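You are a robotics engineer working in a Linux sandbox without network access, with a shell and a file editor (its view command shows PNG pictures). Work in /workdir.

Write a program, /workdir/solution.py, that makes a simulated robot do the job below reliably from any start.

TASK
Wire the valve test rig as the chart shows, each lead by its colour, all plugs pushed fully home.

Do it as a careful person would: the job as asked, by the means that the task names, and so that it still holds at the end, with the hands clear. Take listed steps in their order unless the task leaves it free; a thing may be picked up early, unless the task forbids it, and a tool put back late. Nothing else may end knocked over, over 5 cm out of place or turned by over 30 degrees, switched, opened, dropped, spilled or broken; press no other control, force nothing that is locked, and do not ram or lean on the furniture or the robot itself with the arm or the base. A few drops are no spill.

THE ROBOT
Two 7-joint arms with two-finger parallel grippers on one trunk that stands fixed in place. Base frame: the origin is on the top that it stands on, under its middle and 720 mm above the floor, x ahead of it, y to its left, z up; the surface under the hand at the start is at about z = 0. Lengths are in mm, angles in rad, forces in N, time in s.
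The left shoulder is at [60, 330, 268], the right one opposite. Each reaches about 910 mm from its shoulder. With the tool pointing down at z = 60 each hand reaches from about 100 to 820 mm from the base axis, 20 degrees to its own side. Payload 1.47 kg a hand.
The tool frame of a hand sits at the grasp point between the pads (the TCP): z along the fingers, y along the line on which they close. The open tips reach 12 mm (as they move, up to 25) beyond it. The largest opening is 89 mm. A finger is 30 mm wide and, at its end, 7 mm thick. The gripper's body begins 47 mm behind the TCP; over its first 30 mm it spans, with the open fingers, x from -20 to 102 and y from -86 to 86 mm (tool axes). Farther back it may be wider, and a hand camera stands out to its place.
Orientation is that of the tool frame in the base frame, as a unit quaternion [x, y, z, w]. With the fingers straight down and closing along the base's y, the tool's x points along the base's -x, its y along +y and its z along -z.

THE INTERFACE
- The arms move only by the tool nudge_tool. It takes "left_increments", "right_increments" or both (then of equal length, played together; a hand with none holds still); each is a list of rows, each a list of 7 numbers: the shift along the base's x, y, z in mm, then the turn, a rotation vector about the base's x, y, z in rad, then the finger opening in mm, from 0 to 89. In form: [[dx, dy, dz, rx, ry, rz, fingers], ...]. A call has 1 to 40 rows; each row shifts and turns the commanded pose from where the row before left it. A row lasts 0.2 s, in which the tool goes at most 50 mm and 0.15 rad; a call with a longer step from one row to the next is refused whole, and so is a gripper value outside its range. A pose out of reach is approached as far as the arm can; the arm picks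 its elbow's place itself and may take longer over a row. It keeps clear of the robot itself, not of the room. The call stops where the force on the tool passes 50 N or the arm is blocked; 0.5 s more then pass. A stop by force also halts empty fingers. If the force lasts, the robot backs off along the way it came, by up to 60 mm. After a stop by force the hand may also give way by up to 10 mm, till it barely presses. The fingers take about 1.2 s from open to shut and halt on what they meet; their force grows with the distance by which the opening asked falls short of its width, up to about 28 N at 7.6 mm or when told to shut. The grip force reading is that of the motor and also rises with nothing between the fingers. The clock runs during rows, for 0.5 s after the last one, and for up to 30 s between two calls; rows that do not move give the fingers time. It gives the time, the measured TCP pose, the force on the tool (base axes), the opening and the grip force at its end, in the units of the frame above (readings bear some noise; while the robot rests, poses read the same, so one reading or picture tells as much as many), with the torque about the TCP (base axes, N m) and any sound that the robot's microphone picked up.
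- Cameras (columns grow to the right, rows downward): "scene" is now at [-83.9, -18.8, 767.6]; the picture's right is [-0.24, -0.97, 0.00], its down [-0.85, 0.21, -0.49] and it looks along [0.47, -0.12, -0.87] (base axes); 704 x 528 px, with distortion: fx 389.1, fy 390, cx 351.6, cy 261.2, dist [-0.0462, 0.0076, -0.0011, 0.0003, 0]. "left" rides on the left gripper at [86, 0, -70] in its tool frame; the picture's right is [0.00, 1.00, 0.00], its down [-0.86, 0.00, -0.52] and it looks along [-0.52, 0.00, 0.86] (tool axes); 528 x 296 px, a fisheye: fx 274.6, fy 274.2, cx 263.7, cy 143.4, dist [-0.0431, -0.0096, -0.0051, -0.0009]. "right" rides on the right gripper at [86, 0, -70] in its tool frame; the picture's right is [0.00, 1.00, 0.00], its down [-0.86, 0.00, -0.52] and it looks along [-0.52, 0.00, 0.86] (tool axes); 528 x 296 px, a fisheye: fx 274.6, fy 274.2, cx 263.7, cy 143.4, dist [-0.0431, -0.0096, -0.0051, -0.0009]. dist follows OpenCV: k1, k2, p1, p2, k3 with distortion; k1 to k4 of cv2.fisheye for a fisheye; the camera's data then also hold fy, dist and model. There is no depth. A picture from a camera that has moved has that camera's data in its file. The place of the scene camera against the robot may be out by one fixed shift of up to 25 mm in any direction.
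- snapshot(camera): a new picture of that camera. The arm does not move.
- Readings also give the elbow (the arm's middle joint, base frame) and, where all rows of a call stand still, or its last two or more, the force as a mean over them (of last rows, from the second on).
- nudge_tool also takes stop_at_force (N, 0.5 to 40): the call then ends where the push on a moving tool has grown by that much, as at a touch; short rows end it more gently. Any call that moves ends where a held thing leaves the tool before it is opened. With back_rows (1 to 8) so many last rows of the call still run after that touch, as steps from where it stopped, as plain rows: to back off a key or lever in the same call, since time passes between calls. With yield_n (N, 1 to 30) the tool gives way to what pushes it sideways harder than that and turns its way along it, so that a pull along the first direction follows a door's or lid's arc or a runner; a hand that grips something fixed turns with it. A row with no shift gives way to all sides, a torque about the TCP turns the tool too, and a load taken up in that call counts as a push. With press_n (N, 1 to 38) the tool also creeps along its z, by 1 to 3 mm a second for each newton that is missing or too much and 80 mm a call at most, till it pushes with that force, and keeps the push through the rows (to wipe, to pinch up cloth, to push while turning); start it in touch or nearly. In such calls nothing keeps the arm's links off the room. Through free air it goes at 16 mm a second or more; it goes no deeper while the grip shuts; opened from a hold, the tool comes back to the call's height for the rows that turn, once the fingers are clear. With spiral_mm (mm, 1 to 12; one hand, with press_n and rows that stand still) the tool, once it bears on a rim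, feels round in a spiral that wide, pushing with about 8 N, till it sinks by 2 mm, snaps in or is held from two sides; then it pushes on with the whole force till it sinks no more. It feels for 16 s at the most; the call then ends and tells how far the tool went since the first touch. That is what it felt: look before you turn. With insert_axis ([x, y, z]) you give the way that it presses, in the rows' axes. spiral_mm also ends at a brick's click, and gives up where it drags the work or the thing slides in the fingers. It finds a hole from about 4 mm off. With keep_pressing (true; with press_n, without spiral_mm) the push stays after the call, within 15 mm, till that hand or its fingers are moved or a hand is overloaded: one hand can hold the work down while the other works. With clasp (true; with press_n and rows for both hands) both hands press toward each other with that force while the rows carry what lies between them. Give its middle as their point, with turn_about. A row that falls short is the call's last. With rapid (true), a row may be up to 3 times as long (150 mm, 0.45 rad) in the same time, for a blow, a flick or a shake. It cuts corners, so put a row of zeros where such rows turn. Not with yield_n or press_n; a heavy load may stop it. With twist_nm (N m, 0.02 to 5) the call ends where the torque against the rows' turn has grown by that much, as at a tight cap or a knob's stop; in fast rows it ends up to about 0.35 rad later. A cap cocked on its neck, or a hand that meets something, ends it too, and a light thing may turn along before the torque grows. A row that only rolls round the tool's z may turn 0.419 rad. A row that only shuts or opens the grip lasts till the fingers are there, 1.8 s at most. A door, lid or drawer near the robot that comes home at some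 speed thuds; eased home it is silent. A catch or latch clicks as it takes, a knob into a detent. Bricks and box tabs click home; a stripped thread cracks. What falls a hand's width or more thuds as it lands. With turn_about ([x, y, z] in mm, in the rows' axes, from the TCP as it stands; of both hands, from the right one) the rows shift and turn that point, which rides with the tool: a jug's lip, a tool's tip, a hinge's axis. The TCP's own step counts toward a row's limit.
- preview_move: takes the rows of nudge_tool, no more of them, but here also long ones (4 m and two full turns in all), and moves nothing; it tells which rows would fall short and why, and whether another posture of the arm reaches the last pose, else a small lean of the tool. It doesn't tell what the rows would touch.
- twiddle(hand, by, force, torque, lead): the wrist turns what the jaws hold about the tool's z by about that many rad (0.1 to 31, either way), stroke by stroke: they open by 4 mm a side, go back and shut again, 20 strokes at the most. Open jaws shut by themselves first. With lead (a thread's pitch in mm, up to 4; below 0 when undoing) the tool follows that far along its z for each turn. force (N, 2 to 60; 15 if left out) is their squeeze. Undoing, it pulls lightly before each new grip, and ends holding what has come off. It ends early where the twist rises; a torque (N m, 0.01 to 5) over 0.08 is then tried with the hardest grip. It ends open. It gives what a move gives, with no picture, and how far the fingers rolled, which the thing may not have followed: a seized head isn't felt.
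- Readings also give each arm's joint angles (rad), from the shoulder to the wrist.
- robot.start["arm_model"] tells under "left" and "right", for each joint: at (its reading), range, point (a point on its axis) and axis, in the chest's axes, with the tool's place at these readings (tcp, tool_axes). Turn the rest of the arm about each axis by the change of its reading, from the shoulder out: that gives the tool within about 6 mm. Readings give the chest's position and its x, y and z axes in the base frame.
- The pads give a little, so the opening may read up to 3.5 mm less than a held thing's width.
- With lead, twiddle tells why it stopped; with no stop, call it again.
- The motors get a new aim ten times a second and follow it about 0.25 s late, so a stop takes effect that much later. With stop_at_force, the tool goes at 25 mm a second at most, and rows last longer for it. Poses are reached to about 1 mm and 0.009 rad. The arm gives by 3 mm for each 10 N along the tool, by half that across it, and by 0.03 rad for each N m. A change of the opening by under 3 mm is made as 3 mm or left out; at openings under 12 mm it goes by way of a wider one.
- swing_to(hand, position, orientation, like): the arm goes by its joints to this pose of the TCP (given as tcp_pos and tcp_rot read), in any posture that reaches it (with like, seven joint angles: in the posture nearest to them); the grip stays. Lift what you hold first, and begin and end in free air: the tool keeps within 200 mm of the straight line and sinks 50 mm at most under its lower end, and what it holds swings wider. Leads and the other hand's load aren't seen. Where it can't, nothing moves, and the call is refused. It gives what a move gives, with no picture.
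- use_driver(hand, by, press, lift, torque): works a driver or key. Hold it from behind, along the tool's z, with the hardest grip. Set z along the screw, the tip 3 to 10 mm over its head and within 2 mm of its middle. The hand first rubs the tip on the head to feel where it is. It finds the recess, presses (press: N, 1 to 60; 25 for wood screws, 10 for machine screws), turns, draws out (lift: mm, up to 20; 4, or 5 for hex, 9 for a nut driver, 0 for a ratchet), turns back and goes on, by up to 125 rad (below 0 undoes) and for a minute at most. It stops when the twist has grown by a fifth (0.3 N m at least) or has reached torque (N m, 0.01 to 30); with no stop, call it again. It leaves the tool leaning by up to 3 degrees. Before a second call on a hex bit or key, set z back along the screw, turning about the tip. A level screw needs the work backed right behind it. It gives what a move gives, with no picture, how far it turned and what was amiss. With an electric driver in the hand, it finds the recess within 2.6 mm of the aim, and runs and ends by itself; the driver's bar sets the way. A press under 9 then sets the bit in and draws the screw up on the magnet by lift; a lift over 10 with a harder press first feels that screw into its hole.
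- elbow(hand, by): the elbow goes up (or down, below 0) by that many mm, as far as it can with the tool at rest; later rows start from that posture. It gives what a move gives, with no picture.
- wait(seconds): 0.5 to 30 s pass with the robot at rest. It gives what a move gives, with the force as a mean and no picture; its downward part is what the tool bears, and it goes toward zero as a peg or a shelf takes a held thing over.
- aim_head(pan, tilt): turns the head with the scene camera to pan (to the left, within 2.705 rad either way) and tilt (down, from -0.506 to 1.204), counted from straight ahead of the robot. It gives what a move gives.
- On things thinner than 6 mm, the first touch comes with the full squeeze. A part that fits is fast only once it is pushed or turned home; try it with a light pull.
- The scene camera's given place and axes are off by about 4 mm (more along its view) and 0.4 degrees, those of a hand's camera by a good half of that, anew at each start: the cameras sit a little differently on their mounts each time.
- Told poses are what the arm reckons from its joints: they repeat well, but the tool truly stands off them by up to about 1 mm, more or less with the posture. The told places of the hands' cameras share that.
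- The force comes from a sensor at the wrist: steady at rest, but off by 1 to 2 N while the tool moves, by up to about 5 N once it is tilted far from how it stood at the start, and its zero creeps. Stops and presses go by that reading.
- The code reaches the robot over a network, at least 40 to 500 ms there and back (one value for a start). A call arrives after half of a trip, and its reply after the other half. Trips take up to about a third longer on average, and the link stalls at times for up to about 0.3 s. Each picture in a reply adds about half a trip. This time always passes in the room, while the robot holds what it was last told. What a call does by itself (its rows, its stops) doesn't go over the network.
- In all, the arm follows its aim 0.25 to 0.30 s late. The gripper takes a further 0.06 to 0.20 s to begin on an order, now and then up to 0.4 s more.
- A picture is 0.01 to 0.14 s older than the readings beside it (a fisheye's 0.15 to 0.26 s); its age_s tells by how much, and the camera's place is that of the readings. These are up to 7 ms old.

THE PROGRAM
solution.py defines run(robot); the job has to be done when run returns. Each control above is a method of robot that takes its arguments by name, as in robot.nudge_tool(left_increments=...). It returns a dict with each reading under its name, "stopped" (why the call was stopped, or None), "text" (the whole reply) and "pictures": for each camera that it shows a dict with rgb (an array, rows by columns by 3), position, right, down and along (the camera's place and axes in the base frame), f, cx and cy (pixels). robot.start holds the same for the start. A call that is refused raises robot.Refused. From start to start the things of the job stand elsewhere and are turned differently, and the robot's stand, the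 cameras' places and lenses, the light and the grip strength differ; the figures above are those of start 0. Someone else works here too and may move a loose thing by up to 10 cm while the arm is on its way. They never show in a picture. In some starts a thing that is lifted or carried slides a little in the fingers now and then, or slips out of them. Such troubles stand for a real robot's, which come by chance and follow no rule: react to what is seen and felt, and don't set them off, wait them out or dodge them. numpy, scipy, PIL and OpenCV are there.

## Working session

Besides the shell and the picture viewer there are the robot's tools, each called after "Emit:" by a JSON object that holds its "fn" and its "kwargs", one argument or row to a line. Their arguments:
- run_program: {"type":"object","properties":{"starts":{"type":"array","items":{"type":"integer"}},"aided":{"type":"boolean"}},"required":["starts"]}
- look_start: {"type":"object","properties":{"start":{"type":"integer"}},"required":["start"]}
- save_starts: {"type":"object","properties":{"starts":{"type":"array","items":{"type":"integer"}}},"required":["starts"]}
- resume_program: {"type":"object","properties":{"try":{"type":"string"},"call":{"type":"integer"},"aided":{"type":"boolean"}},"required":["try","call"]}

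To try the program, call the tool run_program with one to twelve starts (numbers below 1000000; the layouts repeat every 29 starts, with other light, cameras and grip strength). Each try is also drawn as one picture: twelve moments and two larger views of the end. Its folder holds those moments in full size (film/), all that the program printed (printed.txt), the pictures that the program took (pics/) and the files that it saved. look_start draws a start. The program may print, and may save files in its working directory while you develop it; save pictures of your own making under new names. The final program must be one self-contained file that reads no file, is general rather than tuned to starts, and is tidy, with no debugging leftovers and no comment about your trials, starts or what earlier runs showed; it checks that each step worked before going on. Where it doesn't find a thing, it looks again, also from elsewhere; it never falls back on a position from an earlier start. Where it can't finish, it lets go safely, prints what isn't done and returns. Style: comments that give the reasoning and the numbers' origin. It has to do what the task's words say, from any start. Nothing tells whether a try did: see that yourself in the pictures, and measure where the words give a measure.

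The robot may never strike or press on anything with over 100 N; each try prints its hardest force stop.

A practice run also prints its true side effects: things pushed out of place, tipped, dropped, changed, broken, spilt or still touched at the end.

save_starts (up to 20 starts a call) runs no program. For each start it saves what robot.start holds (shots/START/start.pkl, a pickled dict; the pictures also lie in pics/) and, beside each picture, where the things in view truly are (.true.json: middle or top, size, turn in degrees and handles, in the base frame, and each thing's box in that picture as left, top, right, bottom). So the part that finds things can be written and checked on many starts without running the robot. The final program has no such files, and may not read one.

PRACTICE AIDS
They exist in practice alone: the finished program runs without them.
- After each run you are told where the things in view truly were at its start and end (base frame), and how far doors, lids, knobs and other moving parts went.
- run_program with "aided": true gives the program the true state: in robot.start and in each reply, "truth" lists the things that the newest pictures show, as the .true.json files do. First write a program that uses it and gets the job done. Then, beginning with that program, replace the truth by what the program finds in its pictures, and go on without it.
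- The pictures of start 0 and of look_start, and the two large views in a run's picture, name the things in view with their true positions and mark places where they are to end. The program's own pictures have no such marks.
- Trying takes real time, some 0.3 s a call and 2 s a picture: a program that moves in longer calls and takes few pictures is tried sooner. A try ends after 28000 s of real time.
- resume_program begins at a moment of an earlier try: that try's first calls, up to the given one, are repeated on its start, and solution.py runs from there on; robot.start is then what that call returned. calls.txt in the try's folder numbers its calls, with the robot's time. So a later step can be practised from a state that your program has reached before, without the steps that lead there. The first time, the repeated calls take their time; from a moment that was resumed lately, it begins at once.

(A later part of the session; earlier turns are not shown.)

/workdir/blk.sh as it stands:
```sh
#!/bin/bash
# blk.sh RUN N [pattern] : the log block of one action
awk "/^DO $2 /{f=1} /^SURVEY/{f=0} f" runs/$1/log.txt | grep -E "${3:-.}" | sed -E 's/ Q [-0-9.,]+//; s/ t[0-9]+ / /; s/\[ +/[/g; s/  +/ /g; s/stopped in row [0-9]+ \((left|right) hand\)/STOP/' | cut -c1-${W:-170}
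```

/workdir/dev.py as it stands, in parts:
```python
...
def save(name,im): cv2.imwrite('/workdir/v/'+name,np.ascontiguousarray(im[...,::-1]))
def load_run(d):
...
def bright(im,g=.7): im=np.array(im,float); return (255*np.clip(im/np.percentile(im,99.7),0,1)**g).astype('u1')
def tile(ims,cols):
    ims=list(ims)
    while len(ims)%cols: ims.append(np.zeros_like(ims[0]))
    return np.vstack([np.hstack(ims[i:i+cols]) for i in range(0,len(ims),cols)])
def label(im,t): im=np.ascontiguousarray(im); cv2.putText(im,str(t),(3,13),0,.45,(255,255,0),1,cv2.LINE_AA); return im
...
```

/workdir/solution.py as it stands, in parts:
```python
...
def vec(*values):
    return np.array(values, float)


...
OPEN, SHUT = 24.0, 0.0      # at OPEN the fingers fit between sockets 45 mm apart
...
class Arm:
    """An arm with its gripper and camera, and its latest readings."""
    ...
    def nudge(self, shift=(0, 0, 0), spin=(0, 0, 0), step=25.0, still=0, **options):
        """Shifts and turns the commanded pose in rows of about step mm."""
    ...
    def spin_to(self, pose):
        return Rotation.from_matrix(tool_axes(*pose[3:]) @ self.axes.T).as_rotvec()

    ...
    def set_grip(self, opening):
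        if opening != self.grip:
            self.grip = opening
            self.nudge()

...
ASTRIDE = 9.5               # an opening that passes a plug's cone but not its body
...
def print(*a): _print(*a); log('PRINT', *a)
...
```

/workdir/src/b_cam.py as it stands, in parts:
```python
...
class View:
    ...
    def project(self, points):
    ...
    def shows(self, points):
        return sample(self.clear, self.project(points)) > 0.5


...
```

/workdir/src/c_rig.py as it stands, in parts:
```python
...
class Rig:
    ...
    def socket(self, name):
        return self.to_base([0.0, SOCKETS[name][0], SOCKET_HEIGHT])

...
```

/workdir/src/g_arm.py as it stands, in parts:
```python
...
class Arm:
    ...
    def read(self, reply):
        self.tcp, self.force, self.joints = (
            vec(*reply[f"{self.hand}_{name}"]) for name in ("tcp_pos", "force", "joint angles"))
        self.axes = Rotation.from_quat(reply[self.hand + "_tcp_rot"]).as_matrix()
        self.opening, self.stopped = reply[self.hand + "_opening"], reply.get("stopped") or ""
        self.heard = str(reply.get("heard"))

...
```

```bash
cd /workdir && W=210 ./blk.sh 033_start151 626 "DO|insert|push|shove|PRINT"; cat runs/033_start151/printed.txt
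```

```text
DO 626 connect left VALVE A DRIVE socket [423.4 188.6 40. ] aim [0.9 0.3 -0.4] [-220. 274.8 27.1 115. 10. 0. ]
654 insert<connect l nudge [1. 0.6 -35.2] -> [355.7 189.5 58.5] [-0.1 -0.3 -9.9] F [-0.1 -0.2 0.1] M [1 -1 1] op 15.9 g 27.8 gap 118 q4 2.87 q7 -2.33 
655 insert<connect l nudge stop [9.5 -0.6 0.6] -> [366. 188.7 59.6] [0.3 0.3 -9.9] F [-0.2 -0.3 0.3] M [2 -2 1] op 15.9 g 27.9 gap 111 q4 2.83 q7 -2.33 
656 insert<connect l nudge [1.7 0.2 -0.5] -> [368. 188.9 59.3] [0.1 -0. -10.1] F [-0.1 -0.4 0.2] M [3 -1 1] op 15.9 g 28.1 gap 110 q4 2.83 q7 -2.34 
657 push<insert l nudge [5. 0. 0.] -> [372.9 188.6 58.9] [0.1 -0. -10.2] F [-0.4 -0.2 0.3] M [1 -5 0] op 15.9 g 27.8 gap 106 q4 2.82 q7 -2.36 
658 push<insert l nudge [2.7 0.1 0. ] -> [374.9 188.5 58.8] [0.1 -0. -10.2] F [-0.3 -0.3 0.5] M [2 -3 1] op 15.9 g 27.8 gap 105 q4 2.81 q7 -2.37 
659 push<insert l nudge [2.7 0. 0.1] -> [377.8 188.6 58.8] [0.1 -0. -10.2] F [-1.5 -0.4 0.9] M [1 -2 1] op 15.9 g 27.9 gap 102 q4 2.81 q7 -2.38 
660 push<insert l nudge [2.7 0. 0.2] -> [378.1 188.6 59.3] [-0.1 0.1 -9.5] F [-7.6 -0.2 4.5] M [-1 -3 1] op 15.9 g 27.8 gap 101 q4 2.80 q7 -2.40 
661 push<insert l nudge [2.7 0.1 1.3] -> [383. 188.8 60.4] [0.1 -0.1 -10.1] F [0.2 0. 0.3] M [-2 4 0] op 15.6 g 28.4 gap 100 q4 2.79 q7 -2.40 
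662 push<insert l nudge [2.7 0.1 0. ] -> [385.7 189. 60.1] [0.1 -0.1 -10. ] F [-2.7 -0.4 0.9] M [-1 1 -1] op 15.6 g 27.7 gap 98 q4 2.78 q7 -2.42 
663 push<insert l nudge [2.7 0. 0.2] -> [386.7 189.1 60.6] [-0. 0. -9.8] F [-5.2 -1.1 0.4] M [-1 8 -3] op 15.6 g 28.0 gap 97 q4 2.78 q7 -2.43 
664 push<insert l nudge [2.7 -0.2 0.1] -> [387.9 189. 60.4] [-0.1 0. -9.6] F [-7.9 -1.3 1.1] M [0 10 -4] op 15.6 g 28.1 gap 95 q4 2.77 q7 -2.44 
665 push<insert l nudge [2.7 -0.3 0.3] -> [391.4 189.1 60.3] [-0.1 0. -9.8] F [-5.3 -1.7 0.1] M [-2 11 -6] op 15.6 g 28.1 gap 93 q4 2.76 q7 -2.45 
666 push<insert l nudge [2.7 -0.4 -0. ] -> [393.2 188.7 60. ] [0.5 0.2 -10.2] F [-7.8 -0.3 1.4] M [3 11 2] op 15.6 g 28.5 gap 93 q4 2.76 q7 -2.42 
667 push<insert l nudge [2.7 0. 0.4] -> [394.2 188.9 60.3] [-0.1 0.2 -9.8] F [-11.3 -0.3 3.4] M [2 9 0] op 15.6 g 27.7 gap 92 q4 2.75 q7 -2.45 
668 push<insert l nudge [2.7 0. 1. ] -> [394.9 188.8 60.1] [0.1 0.1 -9.9] F [-15.3 -0.5 3.5] M [-2 15 -2] op 15.6 g 28.0 gap 91 q4 2.75 q7 -2.45 
669 push<insert l nudge [2.7 -0. 1. ] -> [395.6 188.8 60.2] [0. 0.2 -9.6] F [-19.6 -0.5 4.2] M [-4 23 -2] op 15.6 g 27.1 gap 91 q4 2.75 q7 -2.46 
670 push<insert l nudge [2.7 -0. 1.2] -> [396. 188.9 60.3] [-0.1 0.2 -9.4] F [-24.2 -1.1 4. ] M [-5 27 -3] op 15.6 g 28.1 gap 90 q4 2.74 q7 -2.47 
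671 push<insert l nudge [2.7 -0.2 1.1] -> [400.5 189.1 60.4] [0.1 -0.2 -9.5] F [-18.8 -1.9 -1. ] M [-2 29 -6] op 15.6 g 27.8 gap 87 q4 2.74 q7 -2.50 
672 push<insert l nudge [2.7 -0.4 -0.4] -> [404. 188.9 60.1] [0.2 0.1 -10. ] F [-15.8 -2.3 -1.9] M [-2 39 -7] op 15.6 g 27.7 gap 87 q4 2.73 q7 -2.48 
673 push<insert l nudge [2.7 -0.6 -0.6] -> [404.2 189. 60.2] [0. 0.1 -9.9] F [-21.4 0.2 2.2] M [0 37 1] op 15.6 g 27.9 gap 86 q4 2.73 q7 -2.49 
674 push<insert l nudge [2.7 0.2 0.6] -> [404.3 189. 60.3] [-0.1 0.1 -9.6] F [-29. 0.1 6. ] M [-7 37 2] op 15.6 g 27.9 gap 86 q4 2.72 q7 -2.50 
675 push<insert l nudge [-1.9 0.2 0.9] -> [403.3 188.9 59.5] [0. 0.1 -11.8] F [-22.2 -0.4 -1.2] M [19 71 -8] op 15.6 g 27.7 gap 90 q4 2.75 q7 -2.41 
676 push<insert l nudge [1.6 0. -1.3] -> [402.4 189.1 58.6] [0. 0.2 -14.4] F [-27.2 1. 4.1] M [26 78 -7] op 15.6 g 28.1 gap 95 q4 2.77 q7 -2.28 
677 push<insert l nudge [-0.9 0.4 0.2] -> [401.1 189. 57.3] [0.1 -0.2 -17.9] F [-26.8 -0.3 3.3] M [14 73 -2] op 15.6 g 27.8 gap 103 q4 2.79 q7 -2.06 
678 push<insert l nudge [1.4 0. 2.5] -> [402.5 189. 58.9] [-0.1 0. -14. ] F [-27.3 -3.1 -3.5] M [-2 47 -5] op 15.6 g 27.9 gap 94 q4 2.77 q7 -2.31 
679 push<insert l nudge [1.1 -0.8 0.2] -> [404.1 189. 59.8] [-0. -0.1 -9.9] F [-27.7 -0.8 -0.9] M [-9 36 -7] op 15.6 g 27.7 gap 86 q4 2.73 q7 -2.50 
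680 push<insert l nudge [0.6 -0.1 0.6] -> [405. 189.1 60.6] [-0. 0. -7.6] F [-27.7 -0.9 -0.7] M [-7 31 -8] op 15.6 g 27.9 gap 82 q4 2.70 q7 -2.58 
681 push<insert l nudge [-1.2 -0.1 -1.1] -> [404.2 188.9 59.8] [0. 0.2 -9.4] F [-24.5 -1.2 -1. ] M [-11 80 -11] op 15.6 g 27.4 gap 85 q4 2.72 q7 -2.51 
682 push<insert l nudge [2.7 -0.2 -0.4] -> [404.1 189. 59.7] [0. 0.1 -9.5] F [-31. -0.8 3.4] M [18 77 -3] op 15.6 g 27.6 gap 85 q4 2.72 q7 -2.51 
683 push<insert l nudge [2.7 -0.1 1. ] -> [404.2 189. 59.7] [0. 0.1 -9.4] F [-36.8 0.9 5. ] M [2 70 -3] op 15.6 g 28.1 gap 85 q4 2.72 q7 -2.51 
684 push<insert l nudge [-20.8 2.3 -8.6] -> [403.8 189.1 59.4] [-0. -0.1 -10.1] F [0.1 -0.7 -0.2] M [4 12 -2] op 15.6 g 27.5 gap 86 q4 2.73 q7 -2.49 
685 insert<connect l nudge [0. 0. 0.] -> [403.8 189.1 59.3] [-0. -0.1 -10.1] F [-0.1 -0.3 0.8] M [3 2 0] op 23.6 g 0.0 gap 86 q4 2.73 q7 -2.49 
686 shove<insert l nudge stop [-37.5 -0.2 -0.5] -> [366. 189.2 58.5] [-0. -0.1 -10.1] F [0. -0.3 0.5] M [2 1 0] op 23.6 g 0.0 gap 111 q4 2.84 q7 -2.35 
687 shove<insert l nudge [0. 0. 0.] -> [366. 189.2 58.4] [-0. -0.1 -10.1] F [-0.1 -0.4 0.5] M [2 3 0] op 9.6 g 0.1 gap 111 q4 2.84 q7 -2.35 
688 shove<insert l nudge [2.7 0. 0. ] -> [368.4 189.2 58.3] [-0. -0.1 -10.1] F [-0.2 -0.5 0.7] M [4 1 0] op 9.6 g 0.1 gap 109 q4 2.83 q7 -2.36 
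689 shove<insert l nudge [2.7 0. 0. ] -> [371.3 189.4 58.3] [-0. -0.1 -10.1] F [-0.2 -0.4 0.6] M [3 0 0] op 9.6 g 0.0 gap 107 q4 2.83 q7 -2.37 
690 shove<insert l nudge [2.7 0. 0. ] -> [374.1 189. 58.2] [0.5 0.5 -10. ] F [-1.4 0.2 0.6] M [0 0 -1] op 9.6 g 0.0 gap 105 q4 2.81 q7 -2.36 
691 shove<insert l nudge [2.7 0. 0. ] -> [374.4 189.2 58.1] [-0.1 0. -9.8] F [-4.5 0.1 2.2] M [0 10 0] op 9.6 g 0.0 gap 104 q4 2.81 q7 -2.39 
692 shove<insert l nudge [2.7 0. 0. ] -> [374.7 189.4 58.4] [-0.2 0.1 -9.5] F [-11.7 -0.6 5.9] M [1 16 0] op 9.6 g 0.0 gap 103 q4 2.81 q7 -2.40 
693 shove<insert l nudge [2.7 0. 0. ] -> [374.7 189.2 58.3] [-0.1 0.4 -9.6] F [-15.9 -0.9 7.5] M [0 23 -1] op 9.6 g 0.1 gap 103 q4 2.81 q7 -2.39 
694 shove<insert l nudge [2.7 0. 0. ] -> [374.8 189.3 58.3] [0. 0.1 -9.5] F [-21.3 -1.6 8.6] M [1 33 -2] op 9.6 g 0.2 gap 103 q4 2.81 q7 -2.40 
695 shove<insert l nudge [-12.1 0.1 -0.1] -> [372.8 189.1 58.3] [0.1 -0. -10.1] F [0. -0.2 0.6] M [1 1 0] op 9.6 g 0.0 gap 106 q4 2.82 q7 -2.37 
696 shove<insert l nudge [0. 0. 0.] -> [373.1 189.1 58.4] [0.1 -0. -10.2] F [0.1 0. 0.6] M [-1 4 -1] op 23.6 g 0.0 gap 106 q4 2.82 q7 -2.37 
TRIGGER: the lead snagged
All twelve plugs are home.
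```

```bash
cd /workdir && cp solution.py /tmp/sol_dbg_v6c.py && grep -n "" runs/033_start151/calls.txt | sed -n '1,3p;680,700p' | cut -c1-150; grep -E "^DO|PRINT|INSPECT|HEARD" runs/033_start151/log.txt | cut -c1-200 | sed -E 's/ Q [-0-9.,]+//'; ls runs/033_start151
```

```text
1:1 1.8 s swing_to
2:2 3.6 s swing_to
3:3 4.9 s aim_head
680:680 909.3 s nudge_tool
681:681 910.6 s nudge_tool
682:682 911.9 s nudge_tool
683:683 913.2 s nudge_tool
684:684 914.5 s nudge_tool
685:685 916.1 s nudge_tool
686:686 918.4 s nudge_tool
687:687 919.7 s nudge_tool
688:688 921.0 s nudge_tool
689:689 922.3 s nudge_tool
690:690 923.6 s nudge_tool
691:691 924.9 s nudge_tool
692:692 926.2 s nudge_tool
693:693 927.5 s nudge_tool
694:694 928.8 s nudge_tool
695:695 929.7 s nudge_tool
696:696 931.0 s nudge_tool
697:697 932.3 s nudge_tool
698:698 933.3 s swing_to
699:699 934.5 s swing_to
700:700 935.6 s swing_to
DO 39 tow left HEAT A socket [423.6  73.6  40. ] aim [0. 0. 0.] [-66.   45.5  29.1  87.1  32.1   0. ] [-90.1   5.6  29.1  87.1  32.1   0. ] BODY
DO 70 tow left TRIGGER socket [ 423.9 -151.4   40. ] aim [0. 0. 0.] [ -44.1 -138.8   29.1  315.5   32.1    0. ] [ -82.2 -129.9   29.1  275.3   32.1    0. ]
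PRINT TRIGGER: the lead snagged
DO 102 tow right TRIGGER socket [ 423.9 -151.4   40. ] aim [0. 0. 0.] [ -72.9 -104.2   26.3  315.7    5.7    0. ] [ -77.4 -127.3   26.3  252.6    5.7    0. ] BODY
DO 133 connect right HEAT A socket [423.6  73.6  40. ] aim [0. 0. 0.] [-89.5   8.7  27.1 -92.1  10.    0. ]
172 t235 push<insert r nudge [ 2.7 -0.4  0.9] -> [401.2  74.3  60.8] [ 0.2 -0.1 -9.8] F [-13.3   0.   -0.9] M [-1 32  1] op 14.0 g 27.8 gap 98 q4 2.09 q7 -1.89 H
DO 187 tow left VALVE A HEAT socket [423.5 143.6  40. ] aim [0. 0. 0.] [-65.8 297.5  26.3 266.6   5.7   0. ] [-89.8 289.5  26.3 266.6   5.7   0. ]
DO 220 connect left TRIGGER socket [ 423.9 -151.4   40. ] aim [0. 0. 0.] [ -81.1 -133.5   27.1   77.1   10.     0. ]
255 t354 push<insert l nudge [2.7 0.4 0.2] -> [ 400.6 -151.    61.4] [-0.   0.  -9.8] F [-11.9  -0.7  -0.5] M [ 0 22  0] op 14.0 g 27.9 gap 100 q4 1.81 q7 -1.86 
DO 270 tow right CAMERA TRIGGER socket [ 424.2 -353.9   40. ] aim [0.2 0.3 0.1] [ -74.  -344.7   26.3  129.7    5.7    0. ] [ -98.  -352.7   26.3  129.7    5.7    0. ]
DO 301 connect left DRIVE B socket [ 423.9 -106.4   40. ] aim [ 0.3  0.2 -0.1] [-134.7 -109.6   27.1   89.3   10.     0. ]
339 t471 push<insert l nudge [ 2.7 -0.2 -0.4] -> [ 400.4 -106.2   59.7] [  0.2   0.2 -10. ] F [-12.   -0.1  -0.5] M [ 2 15 -2] op 15.9 g 28.3 gap 114 q4 1.98 q7 -1.88
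DO 354 connect right LIGHT socket [423.6  28.6  40. ] aim [0.2 0.3 0.1] [-123.2   70.2   27.1  -85.7   10.     0. ]
388 t534 push<insert r nudge [ 2.7 -0.1  0.5] -> [400.8  29.6  60.6] [ 0.2 -0.1 -9.9] F [-7.  -0.3  0.2] M [-1 28 -3] op 14.0 g 27.8 gap 119 q4 2.22 q7 -1.84 HEA
DO 403 connect right DRIVE A socket [423.7 -16.4  40. ] aim [0.3 0.6 0.1] [-256.4  -24.9   27.1  -92.1   10.     0. ]
445 t608 push<insert r nudge [ 2.7 -0.1 -0.1] -> [399.  -15.7  59.6] [ 0.2 -0.1 -9.9] F [-12.7   0.1  -0.6] M [ 0 38 -3] op 15.9 g 28.0 gap 122 q4 2.35 q7 -1.91 
DO 460 connect left VALVE A HEAT socket [423.5 143.6  40. ] aim [-0.1  0.3 -0. ] [-84.8 324.6  27.8  90.7  14.    0. ]
497 t673 push<insert l nudge [2.7 0.  0.7] -> [399.5 143.8  60.6] [  0.2  -0.1 -14. ] F [-16.4  -0.4   1. ] M [ 4 33  1] op 14.0 g 27.3 gap 98 q4 2.71 q7 -2.21
DO 512 tow right VALVE B HEAT socket [ 424.  -221.4   40. ] aim [-0.1  0.8 -0. ] [-244.9 -301.6   29.1  122.2   32.1    0. ] [-205.7 -278.    29.1  105.    32.1    0. ] BODY
DO 543 connect right HEAT B socket [423.8 -61.4  40. ] aim [-0.1  0.8 -0. ] [-208.5 -281.5   27.1  -66.4   10.     0. ]
589 t794 push<insert r nudge [ 2.7 -0.4  0.1] -> [400.9 -60.7  60.8] [ 0.5  0.1 -9.6] F [-15.8  -0.1  -1.1] M [-5 40 -3] op 14.0 g 27.9 gap 81 q4 1.92 q7 1.24 HEA
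DO 626 connect left VALVE A DRIVE socket [423.4 188.6  40. ] aim [ 0.9  0.3 -0.4] [-220.   274.8   27.1  115.    10.     0. ]
DO 707 connect right VALVE B DRIVE socket [ 424.1 -266.4   40. ] aim [0.1 0.8 0.1] [-157.2 -344.4   27.8  -91.4   14.     0. ]
750 t1002 push<insert r nudge [2.7 0.  0.3] -> [ 398.2 -265.8   60.1] [  0.1  -0.1 -13.9] F [-9.6  0.3 -1.9] M [-7 26 -4] op 15.6 g 28.4 gap 76 q4 2.49 q7 1.33 
DO 768 connect left LIGHT POWER socket [423.3 276.1  40. ] aim [ 0.9  0.3 -0.4] [-156.8  340.6   27.1   91.4   10.     0. ]
801 t1069 push<insert l nudge [2.7 0.5 0.8] -> [400.4 276.6  61.1] [-0.1  0.2 -9.8] F [-7.7 -0.1  1.1] M [ 0 21  2] op 13.6 g 28.3 gap 106 q4 2.81 q7 -2.61 HEA
DO 816 connect right CAMERA TRIGGER socket [ 424.2 -353.9   40. ] aim [-0.   0.8 -0. ] [ -82.9 -385.8   27.1  -75.    10.     0. ]
850 t1131 push<insert r nudge [2.7 0.  0.2] -> [ 401.3 -353.2   61.1] [ 0.2 -0.1 -9.6] F [-16.7   1.1  -1.9] M [ 1 35  0] op 14.0 g 27.9 gap 83 q4 2.80 q7 -2.72
DO 906 tow left VALVE B HEAT socket [ 424.  -221.4   40. ] aim [ 0.9  0.4 -0.1] [-291.3  -22.    26.3  141.2    5.7    0. ] [-251.3  -62.    26.3  141.2    5.7    0. ]
DO 939 connect left VALVE B HEAT socket [ 424.  -221.4   40. ] aim [ 0.9  0.4 -0.1] [-301.5  -29.3   27.1  132.9   10.     0. ]
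986 t1319 push<insert l nudge [2.7 0.4 0.3] -> [ 401.1 -220.8   60.9] [  0.1  -0.4 -10.1] F [-13.8  -0.2   1.2] M [ 3 42 -2] op 14.0 g 28.2 gap 89 q4 1.51 q7 -1.81
INSPECT VALVE A DRIVE True
INSPECT VALVE A HEAT True
INSPECT LIGHT POWER True
INSPECT DRIVE A True
INSPECT HEAT A True
INSPECT LIGHT True
INSPECT DRIVE B True
INSPECT HEAT B True
INSPECT TRIGGER True
INSPECT VALVE B DRIVE True
INSPECT VALVE B HEAT True
INSPECT CAMERA TRIGGER True
PRINT All twelve plugs are home.
calls.txt
film
film.png
log.txt
meta.pkl
pics
printed.txt
solution.py
```

```bash
cd /workdir && cat src/[a-w]_*.py > solution.py && cat >> solution.py <<'EOF'

def run(robot):
    np.set_printoptions(precision=1, suppress=True)
    arm = Arm(robot, "left"); arm.grip = OPEN
    def truth():
        r = robot.snapshot(camera="left")
        print([(t['name'], t['centre']) for t in r.get('truth', []) if 'black' in t['name'] and 'plug' in t['name']])
    truth()
    seat = np.r_[401.0, 189.1, 58.3, 0, np.radians(10), 0]
    arm.set_grip(ASTRIDE)
    rest = arm.force
    for k in range(10):
        push = (rest - arm.force)[0]
        if push > 40: break
        arm.nudge(vec(2.5, 0, 0), 0.6 * arm.spin_to(seat), still=2)
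        print(arm.tcp, arm.force, arm.opening, arm.heard)
    truth()
EOF
```

```text
(no output)
```

Emit:
{"fn": "resume_program", "kwargs": {
  "try": "033_start151",
  "call": 696,
  "aided": true
}}

```text
start 151: the program ran to its end; ended at 945 s after 12 calls; force stops 0; side effects: rig drive b lead b is still touched; picture: runs/034_start151/film.png
truly, at the start (base frame, mm): black lead middle [288.0, -317.0, 3.0]; black plug middle [293.0, -128.0, 8.0], turned 8.0 degrees; black plug middle [281.0, -505.0, 8.0], turned 40.0 degrees; black lead middle [182.0, 108.0, 3.0]; black plug middle [165.0, -79.0, 8.0], turned 159.0 degrees; black plug middle [198.0, 296.0, 8.0], turned 166.0 degrees; red lead middle [368.0, 184.0, 3.0]; red plug middle [359.0, 6.0, 7.0], turned 172.0 degrees; red plug middle [375.0, 363.0, 7.0], turned 162.0 degrees; red lead middle [138.0, -171.0, 3.0]; red plug middle [92.0, 1.0, 7.0], turned 70.0 degrees; red plug middle [183.0, -344.0, 7.0], turned 55.0 degrees; teal lead middle [290.0, 202.0, 3.0]; teal plug middle [303.0, 22.0, 7.0], turned 22.0 degrees; teal plug middle [275.0, 382.0, 7.0], turned 179.0 degrees; yellow lead middle [393.0, -308.0, 3.0]
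truly, at the end (base frame, mm): black lead middle [302.0, -221.0, 15.0]; black plug middle [419.0, -106.0, 40.0], turned -89.0 degrees; black plug middle [270.0, -403.0, 8.0], turned 179.0 degrees; black lead middle [326.0, 91.0, 25.0]; black plug middle [419.0, -15.0, 40.0], turned -108.0 degrees; black plug middle [417.0, 189.0, 40.0], turned -85.0 degrees; red lead middle [336.0, 129.0, 20.0]; red plug middle [409.0, 74.0, 40.0], turned -92.0 degrees; red plug middle [409.0, 144.0, 40.0], turned -90.0 degrees; red lead middle [237.0, -70.0, 14.0]; red plug middle [87.0, -6.0, 7.0], turned 33.0 degrees; red plug middle [409.0, -61.0, 40.0], turned -55.0 degrees; teal lead middle [300.0, 144.0, 15.0]; teal plug middle [411.0, 30.0, 40.0], turned -96.0 degrees; teal plug middle [267.0, 317.0, 7.0], turned 1.0 degrees; yellow lead middle [321.0, -268.0, 14.0]
[('black plug', [419.0, -106.0, 40.0]), ('black plug', [270.0, -403.0, 8.0]), ('black plug', [419.0, -15.0, 40.0]), ('black plug', [417.0, 189.0, 40.0])]
[374.3 189.2  58.1] [-2.3 -0.4  1.1] 9.2 None
[374.6 189.2  58.2] [-6.9 -0.7  3.7] 9.2 None
[374.8 189.   58.2] [-13.9  -1.2   7. ] 9.2 None
[374.8 189.1  58.1] [-18.3  -1.3   8.9] 9.2 None
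[374.8 189.2  58. ] [-24.9  -1.3  12.2] 9.2 None
[374.9 189.2  58.1] [-28.1  -2.3  12.1] 9.6 None
[374.9 189.2  57.9] [-33.4  -1.5  16.6] 9.6 None
[375.  189.5  57.9] [-38.8  -2.1  17.9] 10.0 None
[375.2 189.4  58. ] [-43.1  -0.5  20.7] 10.0 None
[('black plug', [419.0, -106.0, 40.0]), ('black plug', [270.0, -403.0, 8.0]), ('black plug', [419.0, -15.0, 40.0]), ('black plug', [417.0, 189.0, 40.0])]
```

```bash
cd /workdir && for n in 301 403 707; do W=150 ./blk.sh 033_start151 $n "DO|push|shove|PRINT" | tail -n 12 | sed -E 's/gap .* q7 [-0-9.]+//'; echo; done
```

```text
331 push<insert l nudge [2.7 0.6 0.4] -> [382.6 -105.8 59.9] [-0.2 -0.2 -9.8] F [-6.4 1.4 1.7] M [5 -1 10] op 15.9 g 28.1  
332 push<insert l nudge [2.7 0.5 0.6] -> [386.5 -106.2 59.8] [-0.1 0.2 -9.9] F [-3.5 -1.6 -1.4] M [1 7 -4] op 15.9 g 27.9  
333 push<insert l nudge [2.7 -0.4 -0.4] -> [388.2 -106.3 60. ] [0.2 0.4 -9.9] F [-5.4 -0.4 -0.3] M [0 7 0] op 15.9 g 28.0  
334 push<insert l nudge [2.7 -0.1 -0. ] -> [388.7 -106.2 59.9] [0.2 0.1 -9.9] F [-8.7 0.9 1.2] M [5 8 8] op 15.9 g 28.1  
335 push<insert l nudge [2.7 0.3 0.4] -> [389.6 -106.1 59.9] [0.1 -0.2 -9.9] F [-12. 2.6 2.4] M [9 5 15] op 15.9 g 28.0  
336 push<insert l nudge [2.7 0.8 0.8] -> [390.3 -106.1 60.1] [-0.1 -0.2 -9.8] F [-14.1 1.4 1.3] M [5 13 10] op 15.9 g 27.7  
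337 push<insert l nudge [2.7 0.5 0.4] -> [395.6 -105.8 59.9] [-0.2 0. -9.8] F [-9.7 -1. -0.8] M [0 15 -1] op 15.9 g 27.9  
338 push<insert l nudge [2.7 -0.2 -0.2] -> [398.7 -106. 60. ] [-0.2 0. -9.8] F [-9.8 -0.8 -1.4] M [0 16 -1] op 15.9 g 27.6  
339 push<insert l nudge [2.7 -0.2 -0.4] -> [400.4 -106.2 59.7] [0.2 0.2 -10. ] F [-12. -0.1 -0.5] M [2 15 -2] op 15.9 g 28.3  
340 push<insert l nudge [2.7 0. -0.1] -> [400.4 -106.1 59.7] [0.2 -0. -10. ] F [-15.2 1.3 0.9] M [6 18 3] op 15.9 g 28.3  
341 push<insert l nudge [2.7 0.5 0.3] -> [400.5 -106.2 59.8] [0.1 0.2 -9.9] F [-20.3 3.5 3.1] M [9 17 10] op 15.9 g 27.7  
342 push<insert l nudge [-13.2 -2.7 -2.1] -> [400.5 -106. 59.8] [-0. -0.1 -9.8] F [-1.3 0. -0.2] M [2 -5 3] op 15.9 g 27.7  

437 push<insert r nudge [2.7 -0.1 0.3] -> [381.7 -15.4 59.7] [0.1 -0.1 -9.8] F [-6.7 -0.6 0.5] M [-7 25 -9] op 15.9 g 28.0  
438 push<insert r nudge [2.7 -0.1 0.4] -> [385.8 -15.6 59.5] [0.1 -0. -9.9] F [-3.5 0.1 -1.1] M [-2 26 -3] op 15.9 g 28.1  
439 push<insert r nudge [2.7 0.1 -0.1] -> [387.6 -15.5 59.6] [0.1 -0.1 -9.8] F [-6.3 -0.3 0.3] M [-5 22 -6] op 15.9 g 27.2  
440 push<insert r nudge [2.7 -0.1 0.3] -> [388. -15.7 59.5] [0.2 0.2 -9.9] F [-10. -1.7 1.9] M [-3 21 -11] op 15.9 g 27.6  
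441 push<insert r nudge [2.7 -0.5 0.8] -> [388.7 -15.5 59.2] [0.1 -0.2 -10.1] F [-12.6 -0.6 1.1] M [-6 32 -7] op 15.9 g 28.1  
442 push<insert r nudge [2.7 -0.1 0.5] -> [389.5 -16. 59.8] [0.5 -0. -9.8] F [-15.1 -0.5 1.3] M [-4 37 -7] op 15.9 g 27.5  
443 push<insert r nudge [2.7 -0.1 0.6] -> [394.2 -15.8 59.6] [0.1 0.1 -9.8] F [-12.4 -0.3 -0.6] M [-7 37 -7] op 15.9 g 28.1  
444 push<insert r nudge [2.7 -0. 0. ] -> [397.1 -15.4 59.7] [0.1 -0.1 -9.9] F [-11.3 -0.6 -1.2] M [0 40 -4] op 15.9 g 28.1  
445 push<insert r nudge [2.7 -0.1 -0.1] -> [399. -15.7 59.6] [0.2 -0.1 -9.9] F [-12.7 0.1 -0.6] M [0 38 -3] op 15.9 g 28.0  HE
446 push<insert r nudge [2.7 0.1 0. ] -> [399.6 -15.7 59.5] [0.1 0.1 -9.8] F [-17.3 -0.6 1. ] M [-2 35 -9] op 15.9 g 27.4  
447 push<insert r nudge [2.7 -0.1 0.5] -> [399.6 -15.7 59.5] [0.1 0.1 -9.8] F [-20.9 -1. 1.4] M [-7 55 -11] op 15.9 g 28.3  
448 push<insert r nudge [-13. 1.4 -3.7] -> [399.5 -15.5 59.3] [-0. 0. -10.1] F [-0.2 -2. -0.3] M [-8 26 -8] op 15.9 g 27.9  

742 push<insert r nudge [2.7 0.1 0.1] -> [380. -265.2 60.2] [-0.2 0. -13.8] F [-2. 1.4 -2.8] M [-4 17 1] op 15.9 g 27.9  
743 push<insert r nudge [2.7 0.4 -0.7] -> [382.8 -265.3 60.1] [-0.2 0. -14.1] F [-3.3 1. -0.5] M [-4 2 0] op 15.9 g 27.4  
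744 push<insert r nudge [2.7 0.2 0. ] -> [385.8 -265.3 60.1] [0.2 -0.1 -14. ] F [-3.2 -1.2 0.4] M [-8 5 -11] op 15.9 g 27.7  
745 push<insert r nudge [2.7 -0.4 0.3] -> [386.9 -265.5 60.3] [-0.1 0.1 -13.8] F [-5.9 -1.2 1.5] M [-8 3 -12] op 15.9 g 28.0  
746 push<insert r nudge [2.7 -0.4 0.6] -> [388.2 -265.6 60.4] [0.3 0.2 -13.7] F [-8.3 1.1 -0.5] M [-8 16 -2] op 15.9 g 27.3  
747 push<insert r nudge [2.7 0.3 0. ] -> [390.2 -265.6 60.3] [0.1 0.1 -13.6] F [-9.6 0.3 0.3] M [-3 15 -2] op 15.9 g 28.5  
748 push<insert r nudge [2.7 0. 0.3] -> [393.6 -265.9 60.1] [0.2 -0. -14. ] F [-9.6 0.9 -0.3] M [-5 19 1] op 15.6 g 27.6  
749 push<insert r nudge [2.7 0.2 0.1] -> [395.3 -265.5 60. ] [0.1 -0.1 -14.1] F [-9.6 0.2 0.3] M [-6 16 -4] op 15.6 g 27.9  
750 push<insert r nudge [2.7 0. 0.3] -> [398.2 -265.8 60.1] [0.1 -0.1 -13.9] F [-9.6 0.3 -1.9] M [-7 26 -4] op 15.6 g 28.4  HEAR
751 push<insert r nudge [2.7 0. -0.4] -> [398.8 -265.5 60.2] [-0. -0.1 -13.8] F [-14.9 -0.4 2.1] M [-3 19 -9] op 15.6 g 28.1  
752 push<insert r nudge [2.7 -0.2 0.8] -> [398.9 -265.6 60.3] [0.1 -0.1 -13.6] F [-20.5 2. 1.6] M [-3 20 -9] op 15.9 g 28.4  
753 push<insert r nudge [-9.2 -0.7 -1.8] -> [398.7 -265.6 60.1] [0.1 -0. -13.9] F [-0.6 0.5 -0.9] M [-3 13 -4] op 15.9 g 28.2  
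```

```bash
cd /workdir && grep -l "shove" runs/0{2,3}*/log.txt | tr '\n' ' '; echo; for f in runs/03[0-3]*/log.txt runs/02[6-9]*/log.txt; do grep -H "shove" $f | grep -E "HEARD" | cut -c1-200 | sed -E 's/ Q [-0-9.,]+//'; done
```

```text
runs/025_start13/log.txt runs/025_start4/log.txt runs/027_start22/log.txt runs/030_start122/log.txt runs/033_start146/log.txt runs/033_start151/log.txt runs/033_start167/log.txt 
runs/030_start122/log.txt:812 t1008 shove<insert l nudge [ 0.9 -0.   1. ] -> [376.4 189.6  59. ] [-0.2  0.  -9.8] F [-18.7   0.8   4.3] M [-9 30 -1] op 9.8 g 0.0 gap 103 q4 2.81 q7 -2.40
runs/033_start146/log.txt:451 t648 shove<insert l nudge [-0.2 -0.   1. ] -> [376.  -61.8  61.2] [  0.3  -0.1 -10.6] F [-19.4   1.4   0.4] M [13 32 12] op 9.6 g 0.4 gap 135 q4 2.19 q7 -1.80
```

```bash
cd /workdir && ls runs/034_start151/pics; grep -E "inspect" runs/033_start151/log.txt | grep snap; cat > t80.py <<'EOF'
exec(open('dev.py').read())
rig,M,view=load_run('runs/033_start151')
ims=[]
for n in [k for k in M if 'inspect' in M[k]['who'] and M[k]['cam']!='scene'][:2]:
    v=view(n)
    for name in ('VALVE A DRIVE','DRIVE A'):
        p=rig.socket(name)-18*rig.inward
        if not v.shows(p): continue
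        u=v.project(p[None])[0]; im=v.picture['rgb']
        c=cv2.getRectSubPix(np.ascontiguousarray(im),(110,110),tuple(map(float,u)))
        ims.append(label(cv2.resize(bright(c,.55),(440,440),interpolation=cv2.INTER_CUBIC),f'{n} {name}'))
fs=sorted(glob.glob('runs/034_start151/pics/*left.png'))
im=cv2.imread(fs[1])[...,::-1]; ims.append(cv2.resize(bright(im[60:240,174:354],.55),(440,440),interpolation=cv2.INTER_CUBIC))
save('a.png',tile(ims,len(ims)))
EOF
python t80.py
```

```text
754_left.json
754_left.png
766_left.json
766_left.png
1007 look_from<inspect snap left
1017 look_from<inspect snap left
1027 look_from<inspect snap right
1037 look_from<inspect snap right
```

View /workdir/v/a.png

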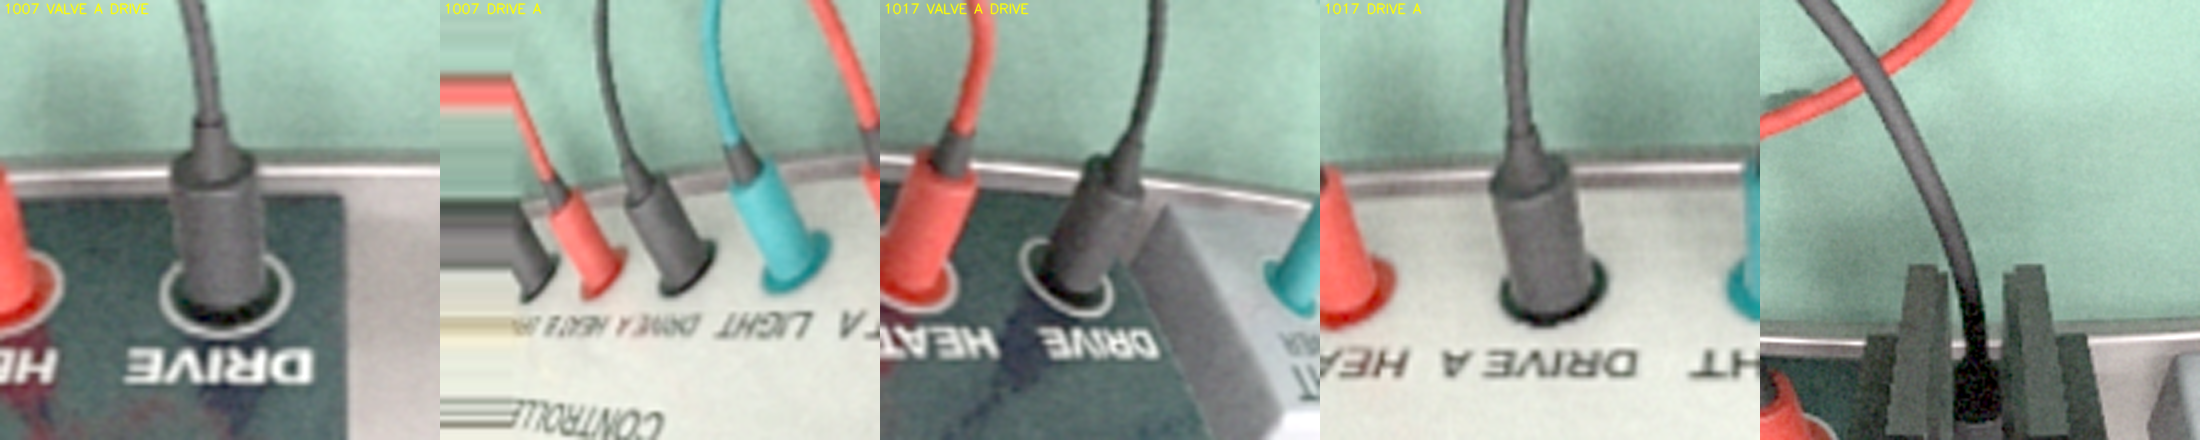

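```bash
cd /workdir && cat runs/0{2[5-9],3[0-3]}*/log.txt | grep HEARD | sed -E 's/^[0-9]+ t[0-9]+ (\S+) .*HEARD/\1/' | sort | uniq -c | sort -rn | head -20; grep -E "^DO|PRINT|INSPECT .* False" runs/033_start167/log.txt | cut -c1-170
```

```text
    583 push<insert snap 
      2 shove<insert snap 
      1 46 t1320  r nudge [-2.5  0.   0. ] -> [ 387.1 -352.6   59.4] [ -0.1   0.1 -10. ] F [ 0.6  0.6 -0.6] M [-7  6 -2] op 14.0 g 28.5 gap 86 q4 2.86 q7 -2.72 Q 0.80,-0.32,-1.04,2.86,-0.71,0.36,-2.72 HEARD pop 
      1 10 t1270  l nudge [-2.5  0.   0. ] -> [389.1  74.7  59.8] [ -0.   -0.2 -10.1] F [-0.8 -0.6  0.8] M [  8 -12   4] op 13.6 g 28.0 gap 105 q4 2.55 q7 -2.16 Q 0.34,0.08,0.33,2.55,-0.35,0.39,-2.16 HEARD pop 
      1 10 t1270  l nudge [-2.5  0.   0. ] -> [388.9  74.6  59.9] [ -0.1  -0.1 -10.2] F [-0.5 -0.6  1. ] M [ 8 -9  4] op 13.6 g 28.1 gap 106 q4 2.55 q7 -2.15 Q 0.34,0.08,0.33,2.55,-0.36,0.39,-2.15 HEARD pop 
DO 39 tow left HEAT A socket [424.4  75.   40. ] aim [0. 0. 0.] [-35.4  73.1  29.1  38.9  32.1   0. ] [-88.2 128.   29.1 107.9  32.1   0. ]
DO 71 connect left TRIGGER socket [ 423.9 -150.    40. ] aim [0. 0. 0.] [-93.7  15.6  27.1  95.7  10.    0. ]
DO 125 connect left DRIVE B socket [ 424. -105.   40.] aim [ 0.1 -0.2 -0. ] [-233.8   21.6   27.1   83.6   10.     0. ]
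DO 184 connect left HEAT B socket [424.1 -60.   40. ] aim [-0.2 -0.2 -0. ] [-230.8  -63.6   27.1   92.1   10.     0. ]
DO 233 connect right HEAT A socket [424.4  75.   40. ] aim [0. 0. 0.] [-91.6  79.5  27.1 -96.4  10.    0. ]
DO 280 connect right LIGHT socket [424.3  30.   40. ] aim [-0.2  0.4  0.1] [-78.1 155.7  27.1 -92.1  10.    0. ]
PRINT LIGHT: the lead snagged
DO 310 connect right DRIVE A socket [424.2 -15.   40. ] aim [-0.2  0.4  0.1] [-273.5   -2.4   27.1  -94.3   10.     0. ]
DO 369 connect left VALVE A HEAT socket [424.5 145.   40. ] aim [-0.3 -0.3 -0.2] [-74.6 387.7  27.8  88.6  14.    0. ]
PRINT VALVE A HEAT: no room for the fingers
DO 384 connect right VALVE B HEAT socket [ 423.7 -220.    40. ] aim [-1.2  0.6  0.4] [-216.2 -271.9   27.1  -93.6   10.     0. ]
PRINT VALVE B HEAT: a finger came down on something
DO 415 tow left VALVE B HEAT socket [ 423.7 -220.    40. ] aim [-0.3 -0.3 -0.2] [-204.3 -201.5   26.3   83.1    5.7    0. ] [-180.3 -209.4   26.3   83.1    5.7    0. ]
DO 444 connect right VALVE B HEAT socket [ 423.7 -220.    40. ] aim [-1.2  0.6  0.4] [-189.8 -280.8   27.1  -92.9   10.     0. ]
DO 522 connect left VALVE A DRIVE socket [424.6 190.   40. ] aim [-0.3 -0.3 -0.2] [-229.6  271.2   27.1  115.7   10.     0. ]
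DO 581 connect right VALVE B DRIVE socket [ 423.6 -265.    40. ] aim [-0.2  0.2  0.1] [-124.7 -242.3   27.8 -105.7   14.     0. ]
PRINT VALVE B DRIVE: the plug did not go into its socket
DO 651 connect right VALVE B DRIVE socket [ 423.6 -265.    40. ] aim [-0.2  0.2  0.1] [-117.5 -246.5   27.8 -100.7   14.     0. ]
PRINT VALVE B DRIVE: the plug did not go into its socket
DO 722 connect left LIGHT POWER socket [424.8 277.5  40. ] aim [-1.3 -0.4 -0. ] [-69.4 481.9  27.1 100.7  10.    0. ]
DO 776 connect right LIGHT socket [424.3  30.   40. ] aim [-0.2  0.2  0.1] [-97.7 157.   27.1 -81.4  10.    0. ]
PRINT LIGHT: no room for the fingers
DO 791 connect right VALVE B DRIVE socket [ 423.6 -265.    40. ] aim [-0.2  0.2  0.1] [ -64.  -251.4   27.8   15.7   14.     0. ]
PRINT VALVE B DRIVE: the plug did not go into its socket
DO 870 connect right CAMERA TRIGGER socket [ 423.4 -352.5   40. ] aim [-0.2  0.2  0.1] [ -85.7 -318.9   27.1  -85.7   10.     0. ]
DO 919 connect right VALVE B DRIVE socket [ 423.6 -265.    40. ] aim [ 0.6  0.4 -0.1] [ -75.7 -262.4   27.8   24.3   14.     0. ]
PRINT VALVE B DRIVE: the lead is not where it was seen
DO 942 connect right VALVE B DRIVE socket [ 423.6 -265.    40. ] aim [ 0.6  0.4 -0.1] [ -74.5 -261.2   27.8   20.    14.     0. ]
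PRINT VALVE B DRIVE: the lead is not where it was seen
DO 962 connect right LIGHT socket [424.3  30.   40. ] aim [ 0.6  0.4 -0.1] [ -94.8  151.    27.1 -109.3   10.     0. ]
PRINT LIGHT: the lead snagged
DO 1000 tow left VALVE B DRIVE socket [ 423.6 -265.    40. ] aim [-1.3 -0.3  0.1] [-141.6 -215.6   26.3  132.6    5.7    0. ] [-230.8  -96.4   26.3  113.7    5.7    0. ]
DO 1036 tow left VALVE B DRIVE socket [ 423.6 -265.    40. ] aim [-1.3 -0.3  0.1] [-190.7 -174.1   26.3  167.9    5.7    0. ] [-214.6 -198.1   26.3  167.9    5.7    0. ] 
DO 1067 connect right VALVE B DRIVE socket [ 423.6 -265.    40. ] aim [ 0.6  0.4 -0.1] [-220.2 -193.7   27.8  -17.1   14.     0. ]
PRINT VALVE B DRIVE: the plug did not go into its socket
DO 1149 connect right VALVE B DRIVE socket [ 423.6 -265.    40. ] aim [ 0.6  0.4 -0.1] [ -63.1 -256.2   27.8   22.2   14.     0. ]
PRINT VALVE B DRIVE: the plug did not go into its socket
DO 1214 connect left VALVE A HEAT socket [424.5 145.   40. ] aim [-1.3 -0.3  0.1] [-80.  385.6  27.8  72.1  14.    0. ]
DO 1268 connect right LIGHT socket [424.3  30.   40. ] aim [ 0.6  0.4 -0.1] [-80.9 138.6  27.1 -26.4  10.    0. ]
DO 1316 tow left VALVE B DRIVE socket [ 423.6 -265.    40. ] aim [-1.3 -0.2  0.1] [-153.9 -198.4   26.3  104.4    5.7    0. ] [-227.9  -30.6   26.3   76.2    5.7    0. ]
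PRINT VALVE B DRIVE: the lead snagged
DO 1359 connect left VALVE B DRIVE socket [ 423.6 -265.    40. ] aim [-1.3 -0.2  0.1] [-115.3 -211.6   27.8   41.4   14.     0. ]
PRINT VALVE B DRIVE: no room for the fingers
DO 1374 tow left VALVE B DRIVE socket [ 423.6 -265.    40. ] aim [-1.3 -0.2  0.1] [-162.6 -185.5   26.3  133.5    5.7    0. ] [-266.9  -65.8   26.3  133.5    5.7    0. ]
PRINT VALVE B DRIVE: the lead snagged
DO 1417 connect right VALVE B DRIVE socket [ 423.6 -265.    40. ] aim [0.4 0.5 0.1] [-163.1 -221.8   27.8   12.1   14.     0. ]
DO 1542 press right DRIVE A socket [424.2 -15.   40. ] aim [ 1.4  0.4 -0.4] [-21.7  22.9  58.7  -0.1  10.    0. ]
DO 1576 press left VALVE A DRIVE socket [424.6 190.   40. ] aim [-1.3 -0.2  0.1] [-24.3 227.3  59.2  -0.1  10.    0. ]
DO 1609 press right DRIVE B socket [ 424. -105.   40.] aim [ 1.4  0.4 -0.4] [-21.7 -67.1  58.7  -0.1  10.    0. ]
DO 1642 press left HEAT A socket [424.4  75.   40. ] aim [-1.3 -0.2  0.1] [-24.3 112.3  60.2  -0.1  10.    0. ]
DO 1675 press left VALVE A HEAT socket [424.5 145.   40. ] aim [-1.3 -0.2  0.1] [-26.2 182.3  60.9  -0.1  14.    0. ]
DO 1728 press right HEAT B socket [424.1 -60.   40. ] aim [ 1.4  0.4 -0.4] [-21.7 -22.1  59.7  -0.1  10.    0. ]
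DO 1761 press right VALVE B HEAT socket [ 423.7 -220.    40. ] aim [ 1.4  0.4 -0.4] [ -21.7 -182.1   59.7   -0.1   10.     0. ]
PRINT Not known to be home: LIGHT, LIGHT POWER, TRIGGER, CAMERA TRIGGER
```

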